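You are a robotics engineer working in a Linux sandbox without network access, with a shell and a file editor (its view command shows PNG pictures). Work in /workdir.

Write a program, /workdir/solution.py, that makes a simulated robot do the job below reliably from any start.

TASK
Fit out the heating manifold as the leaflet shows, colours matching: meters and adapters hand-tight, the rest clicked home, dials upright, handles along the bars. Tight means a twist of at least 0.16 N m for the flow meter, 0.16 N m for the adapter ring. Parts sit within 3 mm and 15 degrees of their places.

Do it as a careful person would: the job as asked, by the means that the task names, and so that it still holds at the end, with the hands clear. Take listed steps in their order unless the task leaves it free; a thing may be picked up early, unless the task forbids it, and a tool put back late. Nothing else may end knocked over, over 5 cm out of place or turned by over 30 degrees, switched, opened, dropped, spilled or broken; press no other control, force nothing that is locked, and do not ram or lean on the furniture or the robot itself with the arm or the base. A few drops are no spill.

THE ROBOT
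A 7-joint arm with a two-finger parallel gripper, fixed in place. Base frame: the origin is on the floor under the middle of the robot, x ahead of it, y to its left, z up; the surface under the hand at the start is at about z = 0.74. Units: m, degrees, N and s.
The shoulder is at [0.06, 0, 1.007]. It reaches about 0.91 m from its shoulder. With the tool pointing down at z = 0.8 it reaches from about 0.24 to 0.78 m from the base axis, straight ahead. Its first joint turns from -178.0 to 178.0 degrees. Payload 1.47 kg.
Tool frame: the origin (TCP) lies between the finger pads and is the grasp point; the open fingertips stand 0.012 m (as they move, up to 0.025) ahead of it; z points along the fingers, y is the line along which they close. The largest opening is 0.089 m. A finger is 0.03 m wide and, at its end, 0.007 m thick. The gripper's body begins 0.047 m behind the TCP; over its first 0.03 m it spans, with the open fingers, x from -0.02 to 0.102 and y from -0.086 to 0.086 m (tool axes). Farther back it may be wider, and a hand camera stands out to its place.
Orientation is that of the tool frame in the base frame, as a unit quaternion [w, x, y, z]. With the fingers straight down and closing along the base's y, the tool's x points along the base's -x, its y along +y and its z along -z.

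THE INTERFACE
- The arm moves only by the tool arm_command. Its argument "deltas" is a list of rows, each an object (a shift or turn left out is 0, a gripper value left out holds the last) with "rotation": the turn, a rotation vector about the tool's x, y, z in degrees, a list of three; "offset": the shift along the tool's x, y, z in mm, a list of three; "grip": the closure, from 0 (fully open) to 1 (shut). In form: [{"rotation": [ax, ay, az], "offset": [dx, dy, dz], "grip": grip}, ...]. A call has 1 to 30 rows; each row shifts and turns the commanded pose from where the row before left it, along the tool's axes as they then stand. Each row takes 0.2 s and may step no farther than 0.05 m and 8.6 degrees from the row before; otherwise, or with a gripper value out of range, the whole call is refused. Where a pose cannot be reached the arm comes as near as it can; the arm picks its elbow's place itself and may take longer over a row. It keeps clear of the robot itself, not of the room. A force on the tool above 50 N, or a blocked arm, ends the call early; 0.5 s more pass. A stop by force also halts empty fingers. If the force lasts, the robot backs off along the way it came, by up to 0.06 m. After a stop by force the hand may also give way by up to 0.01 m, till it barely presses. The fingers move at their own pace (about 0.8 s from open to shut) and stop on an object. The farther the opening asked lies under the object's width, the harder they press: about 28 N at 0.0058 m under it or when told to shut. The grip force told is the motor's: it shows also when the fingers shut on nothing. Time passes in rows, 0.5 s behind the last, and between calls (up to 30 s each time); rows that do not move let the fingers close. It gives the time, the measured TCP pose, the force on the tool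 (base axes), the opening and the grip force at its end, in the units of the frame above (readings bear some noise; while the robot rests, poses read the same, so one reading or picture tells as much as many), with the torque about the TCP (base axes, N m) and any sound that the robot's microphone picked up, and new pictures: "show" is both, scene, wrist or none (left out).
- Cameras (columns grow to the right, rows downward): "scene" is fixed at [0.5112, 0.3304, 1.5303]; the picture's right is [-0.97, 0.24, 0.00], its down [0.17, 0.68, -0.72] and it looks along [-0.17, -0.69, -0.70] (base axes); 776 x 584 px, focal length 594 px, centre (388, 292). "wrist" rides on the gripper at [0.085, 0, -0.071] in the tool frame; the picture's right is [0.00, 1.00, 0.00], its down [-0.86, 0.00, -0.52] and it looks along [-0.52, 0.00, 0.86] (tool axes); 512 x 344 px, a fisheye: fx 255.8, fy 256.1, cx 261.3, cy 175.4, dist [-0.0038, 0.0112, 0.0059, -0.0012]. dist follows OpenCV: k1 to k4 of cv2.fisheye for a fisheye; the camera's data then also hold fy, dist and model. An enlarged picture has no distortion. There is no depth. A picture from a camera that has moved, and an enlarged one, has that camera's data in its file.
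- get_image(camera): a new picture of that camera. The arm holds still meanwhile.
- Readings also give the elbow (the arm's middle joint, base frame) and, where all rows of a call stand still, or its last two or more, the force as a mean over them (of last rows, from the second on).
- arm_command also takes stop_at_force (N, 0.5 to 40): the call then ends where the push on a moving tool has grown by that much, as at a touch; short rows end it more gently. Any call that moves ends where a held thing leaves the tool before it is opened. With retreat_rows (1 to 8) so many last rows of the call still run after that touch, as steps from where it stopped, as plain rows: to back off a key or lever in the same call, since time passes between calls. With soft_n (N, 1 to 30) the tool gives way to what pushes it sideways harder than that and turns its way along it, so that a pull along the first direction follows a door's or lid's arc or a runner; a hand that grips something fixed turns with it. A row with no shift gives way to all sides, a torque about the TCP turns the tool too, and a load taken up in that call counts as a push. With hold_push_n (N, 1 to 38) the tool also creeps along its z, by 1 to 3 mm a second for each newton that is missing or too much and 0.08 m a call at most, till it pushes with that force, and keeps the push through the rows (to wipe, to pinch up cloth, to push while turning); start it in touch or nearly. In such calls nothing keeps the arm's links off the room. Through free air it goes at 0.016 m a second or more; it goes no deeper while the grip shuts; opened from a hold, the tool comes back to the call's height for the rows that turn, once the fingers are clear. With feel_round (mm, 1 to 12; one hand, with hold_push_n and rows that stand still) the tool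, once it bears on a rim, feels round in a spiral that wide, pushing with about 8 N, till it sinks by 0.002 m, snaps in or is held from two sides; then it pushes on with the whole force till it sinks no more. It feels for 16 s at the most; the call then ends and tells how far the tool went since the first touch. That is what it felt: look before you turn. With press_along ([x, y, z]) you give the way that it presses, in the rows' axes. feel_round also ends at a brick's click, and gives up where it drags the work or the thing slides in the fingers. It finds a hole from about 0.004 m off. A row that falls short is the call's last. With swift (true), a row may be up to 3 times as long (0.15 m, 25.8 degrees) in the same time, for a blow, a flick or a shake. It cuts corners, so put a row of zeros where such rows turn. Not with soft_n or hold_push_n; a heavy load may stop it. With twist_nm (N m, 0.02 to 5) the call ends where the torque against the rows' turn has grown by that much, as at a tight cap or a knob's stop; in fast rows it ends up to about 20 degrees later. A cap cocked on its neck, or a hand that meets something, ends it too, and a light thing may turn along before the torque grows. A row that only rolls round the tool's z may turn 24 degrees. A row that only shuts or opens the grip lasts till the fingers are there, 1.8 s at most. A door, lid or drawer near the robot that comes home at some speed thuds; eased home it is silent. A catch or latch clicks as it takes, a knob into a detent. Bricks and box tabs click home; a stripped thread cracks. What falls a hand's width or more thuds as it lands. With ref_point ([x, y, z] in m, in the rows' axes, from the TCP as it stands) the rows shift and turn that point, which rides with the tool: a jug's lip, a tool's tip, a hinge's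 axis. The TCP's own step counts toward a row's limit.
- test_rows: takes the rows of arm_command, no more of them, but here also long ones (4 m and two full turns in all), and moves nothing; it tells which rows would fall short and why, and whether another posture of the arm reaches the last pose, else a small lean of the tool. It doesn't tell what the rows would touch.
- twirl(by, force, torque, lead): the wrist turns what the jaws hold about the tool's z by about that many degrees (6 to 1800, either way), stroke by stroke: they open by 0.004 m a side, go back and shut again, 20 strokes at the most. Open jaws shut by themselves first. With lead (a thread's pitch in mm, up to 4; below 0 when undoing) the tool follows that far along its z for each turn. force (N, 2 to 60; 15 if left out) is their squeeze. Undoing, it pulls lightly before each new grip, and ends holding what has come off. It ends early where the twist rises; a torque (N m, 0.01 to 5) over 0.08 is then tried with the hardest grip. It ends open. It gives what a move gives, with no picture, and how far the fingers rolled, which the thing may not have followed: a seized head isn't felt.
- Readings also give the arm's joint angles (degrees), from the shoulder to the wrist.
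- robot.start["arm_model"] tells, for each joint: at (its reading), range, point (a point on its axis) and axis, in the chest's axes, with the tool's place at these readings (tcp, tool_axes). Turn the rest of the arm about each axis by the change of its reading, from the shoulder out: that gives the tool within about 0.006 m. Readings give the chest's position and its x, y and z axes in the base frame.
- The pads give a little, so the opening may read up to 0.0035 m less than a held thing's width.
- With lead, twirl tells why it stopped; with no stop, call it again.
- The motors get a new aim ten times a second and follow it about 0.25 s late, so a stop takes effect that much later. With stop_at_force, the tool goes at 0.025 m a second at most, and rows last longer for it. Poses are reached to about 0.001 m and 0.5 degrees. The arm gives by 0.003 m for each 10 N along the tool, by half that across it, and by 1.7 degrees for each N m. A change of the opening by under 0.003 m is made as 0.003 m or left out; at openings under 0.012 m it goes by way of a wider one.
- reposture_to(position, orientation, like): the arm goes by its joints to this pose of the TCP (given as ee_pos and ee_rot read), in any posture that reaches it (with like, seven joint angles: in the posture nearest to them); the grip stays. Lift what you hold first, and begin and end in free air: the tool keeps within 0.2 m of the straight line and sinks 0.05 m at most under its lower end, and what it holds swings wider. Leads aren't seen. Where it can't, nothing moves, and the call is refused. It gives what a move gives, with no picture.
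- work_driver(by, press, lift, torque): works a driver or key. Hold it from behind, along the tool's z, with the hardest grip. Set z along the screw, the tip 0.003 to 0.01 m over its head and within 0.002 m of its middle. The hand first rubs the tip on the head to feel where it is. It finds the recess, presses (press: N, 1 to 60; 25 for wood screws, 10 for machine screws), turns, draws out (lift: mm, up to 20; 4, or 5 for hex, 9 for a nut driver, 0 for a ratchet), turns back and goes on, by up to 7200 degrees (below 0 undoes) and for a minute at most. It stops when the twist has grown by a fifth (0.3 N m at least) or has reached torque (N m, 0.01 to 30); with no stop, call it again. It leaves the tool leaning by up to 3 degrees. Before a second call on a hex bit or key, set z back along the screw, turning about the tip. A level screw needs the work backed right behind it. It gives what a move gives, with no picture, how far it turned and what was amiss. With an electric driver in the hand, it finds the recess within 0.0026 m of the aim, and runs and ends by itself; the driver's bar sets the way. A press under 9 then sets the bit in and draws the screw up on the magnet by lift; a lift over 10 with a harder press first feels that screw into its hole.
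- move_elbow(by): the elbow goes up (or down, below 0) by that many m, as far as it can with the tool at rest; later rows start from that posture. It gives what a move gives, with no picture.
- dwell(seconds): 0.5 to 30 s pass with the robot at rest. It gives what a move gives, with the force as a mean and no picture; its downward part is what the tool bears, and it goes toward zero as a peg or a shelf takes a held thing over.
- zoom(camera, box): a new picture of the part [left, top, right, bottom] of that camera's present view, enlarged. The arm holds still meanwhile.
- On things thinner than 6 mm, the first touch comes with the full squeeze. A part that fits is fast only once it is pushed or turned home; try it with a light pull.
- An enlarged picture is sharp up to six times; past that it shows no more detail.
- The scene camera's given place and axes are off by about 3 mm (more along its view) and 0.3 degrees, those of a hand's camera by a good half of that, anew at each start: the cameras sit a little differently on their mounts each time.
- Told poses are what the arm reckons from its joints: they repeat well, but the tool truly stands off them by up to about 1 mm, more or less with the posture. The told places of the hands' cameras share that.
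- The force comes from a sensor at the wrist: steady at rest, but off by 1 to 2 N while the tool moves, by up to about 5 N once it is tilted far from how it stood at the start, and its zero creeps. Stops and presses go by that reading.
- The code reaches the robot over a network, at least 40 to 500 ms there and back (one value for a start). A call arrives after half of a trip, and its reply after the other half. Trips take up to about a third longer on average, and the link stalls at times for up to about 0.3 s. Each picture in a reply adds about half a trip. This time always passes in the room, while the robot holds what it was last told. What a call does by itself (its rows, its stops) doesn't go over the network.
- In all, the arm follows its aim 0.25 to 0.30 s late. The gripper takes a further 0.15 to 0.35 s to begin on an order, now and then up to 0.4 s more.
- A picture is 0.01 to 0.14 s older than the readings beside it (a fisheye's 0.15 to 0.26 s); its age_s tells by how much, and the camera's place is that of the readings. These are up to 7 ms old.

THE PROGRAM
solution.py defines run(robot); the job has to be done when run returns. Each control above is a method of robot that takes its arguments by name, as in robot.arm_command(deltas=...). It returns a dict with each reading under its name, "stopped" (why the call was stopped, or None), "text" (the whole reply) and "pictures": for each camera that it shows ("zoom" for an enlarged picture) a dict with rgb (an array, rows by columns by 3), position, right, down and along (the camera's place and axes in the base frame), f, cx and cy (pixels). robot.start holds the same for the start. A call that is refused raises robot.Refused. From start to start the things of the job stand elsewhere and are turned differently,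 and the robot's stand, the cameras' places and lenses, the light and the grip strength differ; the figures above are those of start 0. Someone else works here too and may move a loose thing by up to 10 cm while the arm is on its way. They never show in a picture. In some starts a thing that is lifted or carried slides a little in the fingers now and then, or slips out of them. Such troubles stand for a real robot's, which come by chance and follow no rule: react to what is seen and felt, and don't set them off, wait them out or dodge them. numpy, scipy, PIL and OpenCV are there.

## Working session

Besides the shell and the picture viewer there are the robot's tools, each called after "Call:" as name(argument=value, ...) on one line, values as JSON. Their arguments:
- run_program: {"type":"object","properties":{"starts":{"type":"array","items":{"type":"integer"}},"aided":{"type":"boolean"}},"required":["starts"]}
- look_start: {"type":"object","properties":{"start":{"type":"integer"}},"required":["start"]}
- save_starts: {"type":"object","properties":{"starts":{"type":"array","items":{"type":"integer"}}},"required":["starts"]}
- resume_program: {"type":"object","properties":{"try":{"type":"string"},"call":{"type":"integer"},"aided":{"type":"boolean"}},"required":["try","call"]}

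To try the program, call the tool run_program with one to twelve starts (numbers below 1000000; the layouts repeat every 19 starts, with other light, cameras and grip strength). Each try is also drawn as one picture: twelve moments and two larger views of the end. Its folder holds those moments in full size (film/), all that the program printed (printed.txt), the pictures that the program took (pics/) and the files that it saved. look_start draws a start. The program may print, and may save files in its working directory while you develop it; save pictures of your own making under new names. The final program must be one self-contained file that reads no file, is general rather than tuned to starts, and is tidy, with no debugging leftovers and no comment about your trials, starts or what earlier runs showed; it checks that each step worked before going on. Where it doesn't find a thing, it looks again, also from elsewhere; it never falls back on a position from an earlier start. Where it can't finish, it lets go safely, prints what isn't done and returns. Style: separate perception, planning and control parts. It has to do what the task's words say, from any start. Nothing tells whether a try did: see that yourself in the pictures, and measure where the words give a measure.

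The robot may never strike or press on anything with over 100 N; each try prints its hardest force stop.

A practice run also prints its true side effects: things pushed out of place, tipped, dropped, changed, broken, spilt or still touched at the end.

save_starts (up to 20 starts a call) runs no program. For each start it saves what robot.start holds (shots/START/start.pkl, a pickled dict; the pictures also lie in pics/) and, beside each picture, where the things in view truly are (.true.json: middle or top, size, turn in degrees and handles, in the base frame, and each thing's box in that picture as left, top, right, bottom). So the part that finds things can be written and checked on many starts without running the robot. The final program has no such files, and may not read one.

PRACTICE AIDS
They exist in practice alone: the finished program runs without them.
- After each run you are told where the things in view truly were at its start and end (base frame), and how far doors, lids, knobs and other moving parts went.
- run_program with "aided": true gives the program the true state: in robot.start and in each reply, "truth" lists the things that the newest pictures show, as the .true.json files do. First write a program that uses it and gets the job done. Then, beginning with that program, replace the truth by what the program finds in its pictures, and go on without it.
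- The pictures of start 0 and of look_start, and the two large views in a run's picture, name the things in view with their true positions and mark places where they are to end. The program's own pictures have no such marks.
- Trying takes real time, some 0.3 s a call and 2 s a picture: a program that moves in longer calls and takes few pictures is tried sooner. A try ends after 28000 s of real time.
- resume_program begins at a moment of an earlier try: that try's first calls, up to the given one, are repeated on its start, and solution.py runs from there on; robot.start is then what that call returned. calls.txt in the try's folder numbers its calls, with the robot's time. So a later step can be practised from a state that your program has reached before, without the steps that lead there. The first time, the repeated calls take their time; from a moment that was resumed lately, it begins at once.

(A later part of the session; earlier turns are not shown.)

```bash
cd /workdir; ls; ls runs | tail -30; wc -l src/*.py; ls runs/021_start44; tail -30 runs/021_start44/log.txt | cut -c1-220
```

```text
dev
pics
runs
shots
solution.py
src
src_v1
src_v2
start0
view
018_start14
018_start15
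018_start16
018_start17
018_start5
018_start7
019_start18
019_start20
019_start21
019_start22
019_start23
019_start24
019_start25
019_start26
019_start27
019_start28
019_start29
019_start36
021_start38
021_start39
021_start40
021_start41
021_start42
021_start43
021_start44
021_start45
021_start46
021_start47
021_start48
021_start49
   272 src/a_geometry.py
   259 src/b_models.py
   593 src/c_perception.py
   500 src/d_planning.py
   122 src/e_control.py
   530 src/f_job.py
  2276 total
calls.txt
film
film.png
log.txt
pics
printed.txt
solution.py
SETBACK there is no way to grasp the red thermometer call 853
   #854 t1819  stop_=12 n=8 [-72.1 -89.4 263.9] F [-0.1  0.5 -0.1] Mz -0.01 w88.8 j7 -85  
   #855 t1821  n=3 g=89 [ -28.9 -123.   248.4] F [-0.3  0.3  0.2] Mz 0.0 w88.8 j7 -86  
   #856 t1822  n=2 [ -29.5 -121.4  234.1] F [-0.4  0.4  0.1] Mz -0.01 w88.8 j7 -87  
   #857 zoom
SEAT red thermometer on the flow bar at -112 mm call 857 t 1821.7
SETBACK there is no way to grasp the red thermometer call 857
   #858 t1832  stop_=12 n=8 [ -29.4 -121.   264.6] F [-0.6  0.4  0. ] Mz -0.02 w88.8 j7 -85  
   #859 t1833  n=4 g=89 [  23.2 -135.   241.6] F [0.  0.5 0.2] Mz 0.02 w88.8 j7 -115  
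   #860 t1834  n=2 [  22.6 -133.7  233.7] F [0.2 0.2 0.2] Mz 0.03 w88.8 j7 -115  
   #861 zoom
SEAT red thermometer on the flow bar at -112 mm call 861 t 1834.3
SETBACK there is no way to grasp the red thermometer call 861
   #862 t1844  stop_=12 n=8 [  22.7 -133.7  264.1] F [0.2 0.2 0.3] Mz 0.03 w88.8 j7 -113  
   #863 t1845  n=3 g=89 [  73.4 -153.3  248.9] F [0.  0.4 0.2] Mz 0.01 w88.8 j7 -114  
   #864 t1846  n=2 [  72.  -152.   234.2] F [0.1 0.2 0.1] Mz 0.03 w88.8 j7 -115  
   #865 zoom
SEAT red thermometer on the flow bar at -112 mm call 865 t 1846.5
SETBACK there is no way to grasp the red thermometer call 865
   #866 t1857  stop_=12 n=8 [  72.8 -152.4  263.2] F [-0.1  0.3  0.2] Mz 0.01 w88.8 j7 -113  
   #867 t1858  n=3 g=89 [ 119.5 -177.5  249.1] F [-0.1  0.5  0.4] Mz 0.0 w88.8 j7 -114  
   #868 t1859  n=2 [ 119.6 -177.6  233.6] F [-0.2  0.6  0.5] Mz -0.01 w88.8 j7 -114  
   #869 zoom
SEAT red thermometer on the flow bar at -112 mm call 869 t 1859.2
SETBACK there is no way to grasp the red thermometer call 869
   #870 t1870  stop_=12 n=8 [ 119.7 -177.4  264.2] F [-0.1  0.5  0. ] Mz 0.0 w88.8 j7 -113  
   #871 t1872  n=3 g=89 [ 163.8 -208.6  249.6] F [-0.3  0.1  0.2] Mz -0.01 w88.8 j7 -114  
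   #872 t1873  n=2 [ 163.2 -208.3  233.7] F [-0.2  0.6  0.3] Mz -0.02 w88.8 j7 -114  
   #873 zoom
SEAT blue thermometer on the return bar at -112 mm call 873 t 1872.7
```

```bash
cd /workdir; cat src/a_geometry.py src/b_models.py
```

```text
"""Fits out a heating manifold as its leaflet shows.

The file runs from geometry and the models of the things, through perception,
planning and control, to the job itself. Lengths are in millimetres, angles in
degrees, and a pose is a 4 x 4 matrix in the robot's base frame.
"""
import contextlib
import itertools
from dataclasses import dataclass, replace
from functools import cached_property, lru_cache, partial

import cv2
import numpy as np
from numpy.linalg import inv, norm
from scipy.optimize import least_squares
from scipy.spatial import ConvexHull
from scipy.spatial.transform import Rotation


class Setback(Exception):
    """A step did not work; it may be tried again."""


class Missing(Setback):
    """A part is nowhere to be seen."""


# =============================================================================
# Geometry
# =============================================================================

UP = np.array([0.0, 0.0, 1.0])


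def unit(vector):
    return vector / (norm(vector, axis=-1, keepdims=True) + 1e-12)


def ramp(value, low, high):
    """Goes from 0 at `low` to 1 at `high`."""
    return np.clip((value - low) / (high - low), 0, 1)


def wrap(angle):
    return (angle + 180) % 360 - 180


def bearing(vector):
    return np.degrees(np.arctan2(vector[..., 1], vector[..., 0]))


def motion(steps):
    """Poses from rows of a shift (x, y, z) and a rotation vector."""
    steps = np.asarray(steps, float)
    poses = np.zeros(steps.shape[:-1] + (4, 4))
    turns = Rotation.from_rotvec(steps.reshape(-1, 6)[:, 3:], degrees=True)
    poses[..., :3, :3] = turns.as_matrix().reshape(steps.shape[:-1] + (3, 3))
    poses[..., :3, 3] = steps[..., :3]
    poses[..., 3, 3] = 1
    return poses


def steps_of(poses):
    """The inverse of `motion`."""
    turns = Rotation.from_matrix(poses[..., :3, :3].reshape(-1, 3, 3)).as_rotvec(degrees=True)
    return np.concatenate([poses[..., :3, 3], turns.reshape(poses.shape[:-2] + (3,))], -1)


def shift(x=0.0, y=0.0, z=0.0):
    return motion(np.stack(np.broadcast_arrays(x, y, z, 0, 0, 0), -1))


def turn(x=0.0, y=0.0, z=0.0):
    return motion(np.stack(np.broadcast_arrays(0, 0, 0, x, y, z), -1))


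def moved_to(pose, origin):
    """The same orientation at another place."""
    pose = pose + np.zeros(np.shape(origin)[:-1] + (4, 4))
    pose[..., :3, 3] = origin
    return pose


def mapped(pose, points):
    """Points given in the frame `pose`, in that frame's parent."""
    points = np.asarray(points, float)
    if points.ndim == 1:
        return pose[..., :3, :3] @ points + pose[..., :3, 3]
    return points @ pose[..., :3, :3].swapaxes(-1, -2) + pose[..., None, :3, 3]


def nudged(pose, steps, pivot):
    """The pose after small motions that are given in the frame `pivot`."""
    return pivot @ motion(steps) @ (inv(pivot) @ pose)


def lean_of(pose):
    """The angle between a pose's z axis and the vertical."""
    return np.degrees(np.arccos(np.clip(pose[..., 2, 2], -1, 1)))


def grid(*axes):
    return np.stack(np.meshgrid(*axes, indexing="ij"), -1).reshape(-1, len(axes))


def extremes(points):
    """Those of the points that can be the lowest."""
    return points[ConvexHull(points).vertices]


@dataclass
class Block:
    """A box, or with `round` set a cylinder along its z axis."""
    pose: np.ndarray
    half: np.ndarray
    round: bool = False
    colour: str = ""

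    @classmethod
    def spanning(cls, xs, ys, zs, **more):
        ends = np.array([xs, ys, zs], float)
        return cls(shift(*ends.mean(1)), np.abs(ends[:, 1] - ends[:, 0]) / 2, **more)

    @classmethod
    def post(cls, x, y, radius, zs):
        return cls.spanning((x - radius, x + radius), (y - radius, y + radius), zs, round=True)

    @property
    def top(self):
        return self.pose[2, 3] + self.half[2]

    def at(self, pose):
        return Block(pose @ self.pose, self.half, self.round, self.colour)

    def grown(self, margin):
        return Block(self.pose, self.half + margin, self.round, self.colour)

    def distance(self, points):
        """Signed distance from the surface."""
        x, y, z = np.abs(np.moveaxis((points - self.pose[:3, 3]) @ self.pose[:3, :3], -1, 0))
        if self.round:
            beyond = np.stack([np.hypot(x, y) - self.half[0], z - self.half[2]])
        else:
            beyond = np.stack([x - self.half[0], y - self.half[1], z - self.half[2]])
        return np.sqrt((np.maximum(beyond, 0) ** 2).sum(0)) + np.minimum(beyond.max(0), 0)

    def hides(self, points, eye):
        """Whether the box lies between the eye and each point."""
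        back = inv(self.pose)
        start = mapped(back, eye)
        way = mapped(back, points) - start + 1e-9
        near, far = (-self.half - start) / way, (self.half - start) / way
        enters, leaves = np.minimum(near, far).max(-1), np.maximum(near, far).min(-1)
        return (enters < leaves) & (leaves > 0) & (enters < 1 - 0.3 / norm(way, axis=-1))

    def surface(self, spacing):
        """Points on the surface, edges and corners included."""
        points = grid(*[np.linspace(-h, h, int(np.ceil(2 * h / spacing)) + 1) for h in self.half])
        points = points[(np.abs(points) > self.half - 1e-6).any(1)]
        if self.round:
            across = points[:, :2]
            across *= (np.abs(across).max(1) / (norm(across, axis=1) + 1e-9))[:, None]
        return mapped(self.pose, points)


class Lathe:
    """A body of revolution about a vertical axis.

    The outline runs through (radius, height, colour of the next stretch), outward
    along the bottom, up the outside and inward along the top.
    """
    CELL = 0.2

    def __init__(self, outline, x=0.0, y=0.0):
        self.corners = np.array([corner[:2] for corner in outline], float)
        self.colours = [corner[2] if len(corner) > 2 else "" for corner in outline]
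        self.origin = np.array([x, y, 0.0])

    @cached_property
    def section(self):
        size = (self.corners.max(0) / self.CELL).astype(int) + 3
        filled = np.zeros(size[::-1], np.uint8)
        return cv2.fillPoly(filled, [np.round(self.corners / self.CELL).astype(np.int32)], 1) > 0

    def stretches(self):
        return zip(self.corners, np.roll(self.corners, -1, 0), self.colours)

    def ring(self, radius, height, spacing):
        """Points round the axis and the outward directions there."""
        angles = np.linspace(0, 2 * np.pi, max(4, int(2 * np.pi * radius / spacing)), endpoint=False) + height
        outward = np.stack([np.cos(angles), np.sin(angles), 0 * angles], -1)
        return self.origin + radius * outward + height * UP, outward

    def hides(self, points, eye):
        along = np.array([0.9, 1.5, 2.5, 4, 6, 8, 11, 14, 18, 22, 27, 33, 40])[:, None, None]
        probes = points + along * unit(eye - points) - self.origin
        column = np.round(np.hypot(probes[..., 0], probes[..., 1]) / self.CELL + 1).astype(int)
        row = np.round(probes[..., 2] / self.CELL).astype(int)
        rows, columns = self.section.shape
        return (self.section[np.clip(row, 0, rows - 1), np.minimum(column, columns - 1)] & (row >= 0)).any(0)


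class Shape:
    """What a camera sees of a thing: coloured surfaces and edges."""
    SPACING = 2.0

    def __init__(self, lathes, blocks=()):
        self.lathes, self.blocks = list(lathes), list(blocks)

    def hides(self, points, eye):
        return np.any([piece.hides(points, eye) for piece in self.lathes + self.blocks], axis=0)

    @cached_property
    def skin(self):
        """Points of the coloured surfaces in a fixed random order, with normals, areas and colours."""
        patches = []
        for lathe in self.lathes:
            for start, end, colour in lathe.stretches():
                length = norm(end - start)
                rings = int(np.ceil(length / self.SPACING)) if colour else 0
                for share in (np.arange(rings) + 0.5) / max(rings, 1):
                    radius, height = start + share * (end - start)
                    points, outward = lathe.ring(radius, height, self.SPACING)
                    normals = ((end - start)[1] * outward - (end - start)[0] * UP) / length
                    patches.append((points, normals, 2 * np.pi * radius * length / rings, colour))
        for block in self.blocks:
            counts = np.ceil(2 * block.half / self.SPACING).astype(int)
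            for axis, side in itertools.product(range(3), (-1, 1)) if block.colour else ():
                axes = [(np.arange(n) + 0.5) / n * 2 - 1 for n in counts]
                axes[axis] = [side]
                points = mapped(block.pose, grid(*axes) * block.half)
                normals = np.tile(side * block.pose[:3, axis], (len(points), 1))
                patches.append((points, normals, 4 * block.half.prod() / block.half[axis], block.colour))
        columns = [np.concatenate(column) for column in zip(*[
            (points, normals, np.full(len(points), area / len(points)), np.full(len(points), COLOURS.index(colour)))
            for points, normals, area, colour in patches])]
        order = np.random.default_rng(0).permutation(len(columns[0]))
        return [column[order] for column in columns]

    @cached_property
    def creases(self):
        """Points on the sharp edges and the edges' directions there."""
        lines = []
        for lathe in self.lathes:
            for radius, height in lathe.corners[lathe.corners[:, 0] > 0]:
                points, outward = lathe.ring(radius, height, self.SPACING)
                lines.append((points, np.cross(UP, outward)))
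        for block in (block for block in self.blocks if block.colour):
            for axis in range(3):
                axes = [[-h, h] for h in block.half]
                axes[axis] = np.arange(1 - block.half[axis], block.half[axis] - 0.5, self.SPACING)
                points = mapped(block.pose, grid(*axes))
                lines.append((points, np.tile(block.pose[:3, axis], (len(points), 1))))
        return lines

    def edges(self, eye):
        """The creases and outlines that show from `eye`, as points and directions."""
        lines = list(self.creases)
        for lathe in self.lathes:
            toward = (eye - lathe.origin) * [1, 1, 0]
            for (radius, low), (upper, high), _ in lathe.stretches():
                if radius == upper and high - low > 2.5 and norm(toward) > 1.5 * radius:
                    swing = np.degrees(np.arccos(radius / norm(toward)))
                    heights = np.arange(low + 1, high - 0.5, self.SPACING / 2)[:, None] * UP
                    for side in (-swing, swing):
                        foot = lathe.origin + mapped(turn(z=side), radius * unit(toward))
                        lines.append((foot + heights, np.tile(UP, (len(heights), 1))))
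        points, directions = (np.concatenate(column) for column in zip(*lines))
        shown = ~self.hides(points, eye)
        return points[shown], directions[shown]


# =============================================================================
# Models of the things
# =============================================================================

TABLE = 740.0
COLOURS = ["red", "orange", "brass", "green", "blue", "purple", "white", "dark", "rim"]

# The manifold's frame lies on the table between the middle ports, with x along the
# bars toward the vent and y from the return bar to the flow bar.
PORTS = (-62.0, 0.0, 62.0)
VENT_PORT, WELLS, STEMS = 124.0, -112.0, -165.0
FLOW, RETURN = 45.0, -45.0
BAR_TOP = {FLOW: 84.0, RETURN: 52.0}
BENCH = Block.spanning((-660, 560), (-325, 330), (-300, 300))
BACK_OF_BENCH = Block.spanning((-800, 800), (315, 600), (0, 100))
WOODWORK = [Block.spanning((-199.5, 165.5), (-82.5, 82.5), (0, 10.5)),
            Block.spanning((203.4, 237.4), (-84, 128), (0, 18)),
            Block.spanning((-273.5, -239.3), (8, 116), (0, 20))]


def manifold_shape():
    port = [(8.3, 84), (12, 84, "brass"), (12, 95.3, "brass"), (9.8, 95.3, "brass"), (8.3, 93.8)]
    valve = [(0, 52), (13.9, 52, "brass"), (13.9, 62, "brass"), (12.6, 63.3, "brass"), (0, 63.3)]
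    lathes = [Lathe(port, x, FLOW) for x in PORTS + (VENT_PORT,)] + [Lathe(valve, x, RETURN) for x in PORTS]
    blocks = []
    for y, top in BAR_TOP.items():
        well = [(4.35, top), (8.45, top), (8.45, top + 17.4), (5.4, top + 17.4), (4.35, top + 16.4)]
        lathes.append(Lathe(well, WELLS, y))
        blocks += [Block.spanning((-139, 142.5), (y - 17, y + 17), (top - 32, top - 0.5)),
                   Block.spanning((STEMS - 4, STEMS + 4), (y - 4, y + 4), (top + 5, top + 15.8), colour="brass"),
                   Block.spanning((STEMS - 2.8, STEMS + 2.8), (y - 2.8, y + 2.8), (top + 16.9, top + 17), colour="brass")]
    return Shape(lathes, blocks)


def pipework():
    """The bars with all that belongs to them, as blocks to keep clear of."""
    blocks = []
    for y, top in BAR_TOP.items():
        blocks += [Block.spanning((-139, 142.5), (y - 17, y + 17), (top - 34, top)),
                   Block.spanning((-204, -139), (y - 15, y + 15), (top - 34, top - 2)),
                   Block.post(WELLS, y, 8.5, (top, top + 17.5)), Block.post(STEMS, y, 7.5, (top - 2, top + 17))]
        blocks += [Block.spanning((x - 10, x + 10), (y - 32, y), (top - 27, top - 7)) for x in PORTS]
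        blocks += [Block.spanning((x - 11, x + 11), (y - 22, y + 22), (0, top - 12)) for x in (-85, 100)]
    blocks += [Block.post(x, FLOW, 12, (84, 95.5)) for x in PORTS + (VENT_PORT,)]
    return blocks + [Block.post(x, RETURN, 14, (52, 68)) for x in PORTS]


MANIFOLD = manifold_shape()
PIPEWORK = pipework()

# The leaflet's frame lies in the middle of its lower edge, with y up the sheet.
LEAFLET_LEAN = 60.0
SHEET = Block.spanning((-212, 212), (0, 303), (-0.1, 0), colour="white")
PLAN_PANEL = Block.spanning((24, 177), (10.5, 80), (0, 0.1), colour="brass")
PLAN_VALVES = [(82.0, 25.5), (108.0, 25.5), (134.0, 25.5)]


@dataclass
class Hold:
    """A way to pinch a part: at this height on its axis, across it or along the named axis."""
    height: float
    width: float
    closing: str = "across"
    dip: float = 9.0    # how far the fingertips should reach past that point
    cost: float = 0.0
    side: float = 0.0   # how far the point lies off the axis, along x

    @property
    def point(self):
        return np.array([self.side, 0, self.height])

    @property
    def tcp_height(self):
        """How high the TCP is over the part's bottom when it is held so from above."""
        return self.height - self.dip + finger_reach(self.width)


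@dataclass(eq=False)
class Kind:
    """A sort of part. Its frame lies in the middle of its bottom, with z up its axis."""
    name: str
    shape: Shape
    colour: str       # the colour that gives it away ...
    anchor: float     # ... and the height on its axis round which that colour lies
    hull: list        # blocks that hold it
    rests: tuple      # the leans at which it can lie
    holds: list       # the first one is that for fitting it
    count: int = 1
    usual: int = 1         # how many of its rests are likely
    straddle: float = 0.0  # the opening at which the fingertips bear on it ...
    shoulder: float = 0.0  # ... and at what height
    facings: tuple = ()    # the turns about its axis at which it may be fitted, if not any
    wobble: float = 4.0    # the lean from which it still drops upright

    @cached_property
    def outline(self):
        return np.concatenate([block.surface(4) for block in self.hull])

    @cached_property
    def extremes(self):
        return extremes(self.outline)

    @cached_property
    def height(self):
        return self.outline[:, 2].max()

    def resting(self, lean):
        """Its pose when it rests at that lean toward x, with its anchor over the origin."""
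        pose = turn(y=lean) @ turn(z=90) @ shift(z=-self.anchor)
        return shift(z=-mapped(pose, self.outline)[:, 2].min()) @ pose


def stack(*tiers):
    return [Block.post(0, 0, radius, (low, high)) for radius, low, high in tiers]


def actuator(colour):
    outline = [(0, 10.9, colour), (17.4, 10.9), (17.4, 0, "white"), (21, 0), (21, 10.9, colour), (21, 41.6, colour),
               (18.5, 46.7, colour), (8, 46.7), (8, 49.4, "white"), (0, 49.4)]
    return Kind(f"{colour} actuator", Shape([Lathe(outline)]), colour, 30, stack((21, 0, 47), (8, 47, 50)), (0, 90, 180),
                [Hold(30, 42, dip=14), Hold(25, 50, "z", cost=2)], straddle=21, shoulder=47)


def thermometer(colour):
    outline = [(0, 0), (4, 0), (4, 19.2, colour), (19, 19.2, colour), (19, 30.6, colour), (17.9, 32, colour),
               (16.2, 32, "white"), (0, 32)]
    return Kind(f"{colour} thermometer", Shape([Lathe(outline)]), colour, 25, stack((4, 0, 19), (19, 19, 32)), (0, 49, 90, 180),
                [Hold(26, 38, dip=7), Hold(22.5, 38, dip=7, cost=2), Hold(9, 9, cost=4)], straddle=27, shoulder=32, facings=(0,))


def handle(colour):
    bar = Block.spanning((-25.2, 25.2), (-4.7, 4.7), (13.7, 27.2), colour=colour)
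    hub = Lathe([(6, 1.4, colour), (7.4, 0, colour), (10.3, 0, colour), (10.3, 14, colour), (6, 14)])
    return Kind(f"{colour} handle", Shape([hub], [bar]), colour, 18, stack((10, 0, 14)) + [bar.grown(0.6)], (0, 108, 180),
                [Hold(22, 10, "y", dip=6), Hold(21, 52, "x", dip=7), Hold(14, 28, "z", cost=3), Hold(4, 20, "x", cost=4),
                 Hold(20.5, 17, "z", cost=3, side=21), Hold(20.5, 17, "z", cost=3, side=-21)],
                usual=2, shoulder=28, facings=(0, 180), wobble=12)


METER = Kind("flow meter", Shape([Lathe(
    [(0, 0, "brass"), (6.4, 0, "brass"), (7.9, 1.4, "brass"), (7.9, 11.2, "brass"), (12.6, 11.2, "brass"), (12.6, 23, "brass"),
     (9, 23, "white"), (9, 57.8, "red"), (9, 60.8, "white"), (9, 62.2, "white"), (6.5, 64.9, "white"), (0, 64.9)])]),
    "brass", 15, stack((7.9, 0, 11), (13, 11, 23), (9, 23, 63), (6.5, 63, 65)), (0, 96),
    [Hold(17, 26, dip=5), Hold(44, 18, cost=0.7), Hold(32.5, 65, "z", cost=1.5)], count=3, usual=2)
VENT = Kind("air vent", Shape([Lathe(
    [(0, 0, "brass"), (6.6, 0, "brass"), (8, 1.5, "brass"), (8, 10.6, "brass"), (13.5, 10.6, "brass"), (16, 13.7, "brass"),
     (16, 46.2, "brass"), (13, 49.2, "brass"), (5, 49.2, "dark"), (5, 57.3, "dark"), (0, 57.3)])]),
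    "brass", 29, stack((7.8, 0, 10), (16, 10, 50), (4.8, 50, 58)), (0, 90),
    [Hold(32, 32, dip=12), Hold(29, 58, "z", cost=1.5)], usual=2, straddle=14, shoulder=50)
COLLAR = Kind("locking collar", Shape([Lathe(
    [(14.2, 0, "red"), (16.4, 0, "red"), (16.4, 15.8, "red"), (9.3, 15.8, "red"), (9.3, 12.9, "red"), (14.2, 12.9, "red")])]),
    "red", 10, stack((16, 0, 16)), (0, 90, 180), [Hold(10, 32, dip=7), Hold(5, 32, dip=7, cost=2), Hold(8, 16, "z", cost=2)],
    count=3, usual=3, straddle=21.5, shoulder=16, wobble=15)
ADAPTER = Kind("adapter ring", Shape([Lathe(
    [(14.3, 0.4, "rim"), (20.9, 0.4, "dark"), (20.9, 9.9, "dark"), (17, 9.9, "dark"), (17, 18.8, "rim"), (14.3, 18.8, "dark")])]),
    "dark", 10, stack((21, 0, 10), (17, 10, 19)), (0, 180, 90, 114), [Hold(7, 42, dip=5.2), Hold(9.5, 19, "z", cost=2)],
    count=3, usual=2, wobble=15)
ACTUATORS = {colour: actuator(colour) for colour in ("green", "orange", "purple")}
THERMOMETERS = {FLOW: thermometer("red"), RETURN: thermometer("blue")}
HANDLES = {FLOW: handle("red"), RETURN: handle("blue")}
KINDS = [METER, COLLAR, ADAPTER, *ACTUATORS.values(), VENT, *THERMOMETERS.values(), *HANDLES.values()]


@dataclass(eq=False)
class Part:
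    kind: Kind
    pose: np.ndarray
    match: float = 1.0
    age: int = 0   # the number of looks since it was seen

    @property
    def middle(self):
        return mapped(self.pose, UP * self.kind.height / 2)

    @property
    def upright(self):
        return lean_of(self.pose) < 20

    def pivot(self):
        """A level frame in its middle, with x the way it leans."""
        return moved_to(turn(z=bearing(self.pose[:3, 2])), self.middle)

    def obstacles(self):
        """Blocks that hold it and reach down to the table."""
        blocks = []
        on_end = abs(self.pose[2, 2]) > 0.97
        for block in self.kind.hull:
            level = turn(z=bearing(self.pose[:3, 0 if on_end else 2]))
            points = mapped(inv(level) @ self.pose, block.surface(6))
            low, high = points.min(0), points.max(0)
            blocks.append(Block.spanning(*zip([low[0], low[1], TABLE], high), round=block.round and on_end).at(level))
        return blocks


@dataclass(eq=False)
class Seat:
    """A place on the manifold and the kind of part that belongs there."""
    kind: Kind
    x: float
    y: float
    home: float     # the height of the part's bottom when it is home,
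    rest: float     # ... when it rests there unfastened
    mouth: float    # ... and when it first meets the seat
    on: "Seat" = None
    screwed: bool = False
    filled: bool = False  # a part stands on it,
    done: bool = False    # ... and is fast

    def __str__(self):
        return f"{self.kind.name} on the {'flow' if self.y == FLOW else 'return'} bar at {self.x:.0f} mm"

    def pose(self, manifold, height=None):
        return manifold @ shift(self.x, self.y, self.home if height is None else height)


def seats_in_order(actuator_colours):
    """The leaflet's steps."""
    meters = [Seat(METER, x, FLOW, 85.3, 90.7, 95.3, screwed=True) for x in PORTS]
    collars = [Seat(COLLAR, seat.x, FLOW, 96, 97, 150, on=seat) for seat in meters]
    adapters = [Seat(ADAPTER, x, RETURN, 52.3, 56.5, 63.3, screwed=True) for x in PORTS]
    actuators = [Seat(ACTUATORS[colour], seat.x, RETURN, 62, 63, 71.5, on=seat) for colour, seat in zip(actuator_colours, adapters)]
    vent = Seat(VENT, VENT_PORT, FLOW, 85.3, 87, 95.3)
    thermometers = [Seat(THERMOMETERS[y], WELLS, y, top + 2, top + 8, top + 17.4) for y, top in BAR_TOP.items()]
    handles = [Seat(HANDLES[y], STEMS, y, top + 6, top + 7, top + 17) for y, top in BAR_TOP.items()]
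    return meters + collars + adapters + actuators + [vent] + thermometers + handles


THREAD_LEAD, THREAD_TURN = 1.5, 1080.0
WIDEST = 89.0
LENS = shift(84.8, 0, -70.6) @ turn(y=-31.1) @ turn(z=90)


def finger_reach(opening):
    """How far the fingertips stand ahead of the TCP."""
    return np.sqrt(54.9 ** 2 - (opening / 2 - 9) ** 2) - 29.9


def finger_blocks(opening):
    """The fingers and their linkage in the tool's frame."""
    def link(start, end, width, thickness):
        way = np.subtract(end, start)
        pose = shift(0, *np.add(start, end) / 2) @ turn(x=bearing(way))
        return Block(pose, np.array([width, norm(way) + thickness, thickness]) / 2)

    half, tip = opening / 2, finger_reach(opening)
    joint, pivot = np.array([half + 26, tip - 61]), np.array([35, -91])
    corner = pivot + mapped(turn(z=-19), np.append(joint - pivot, 0))[:2] * 0.96
    finger = [Block.spanning((-15, 15), (half, half + 7), (tip - 40, tip)),
              link((half + 10, tip - 10.5), joint + [1.5, 0], 15, 7), link((half + 11, tip - 46), (20, -76), 31, 13),
              link((half + 11, tip - 46), joint, 20, 13), link(joint, corner, 13, 12), link(corner, pivot, 13, 12)]
    return finger + [block.at(turn(z=180)) for block in finger]


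HAND_BODY = [Block.spanning((-21, 21), (-52, 52), (-90, -47)), Block.spanning((-38, 38), (-52, 52), (-170, -90)),
             Block.spanning((-58, -30), (-18, 18), (-130, -86)), Block.post(0, 0, 44, (-290, -160))]
HAND_CAMERA = [Block.spanning((-14, 14), (-14, 14), (-26, 1)).at(LENS),
               Block.spanning((-6, 6), (0, 75), (-20, -6)).at(LENS)]
```

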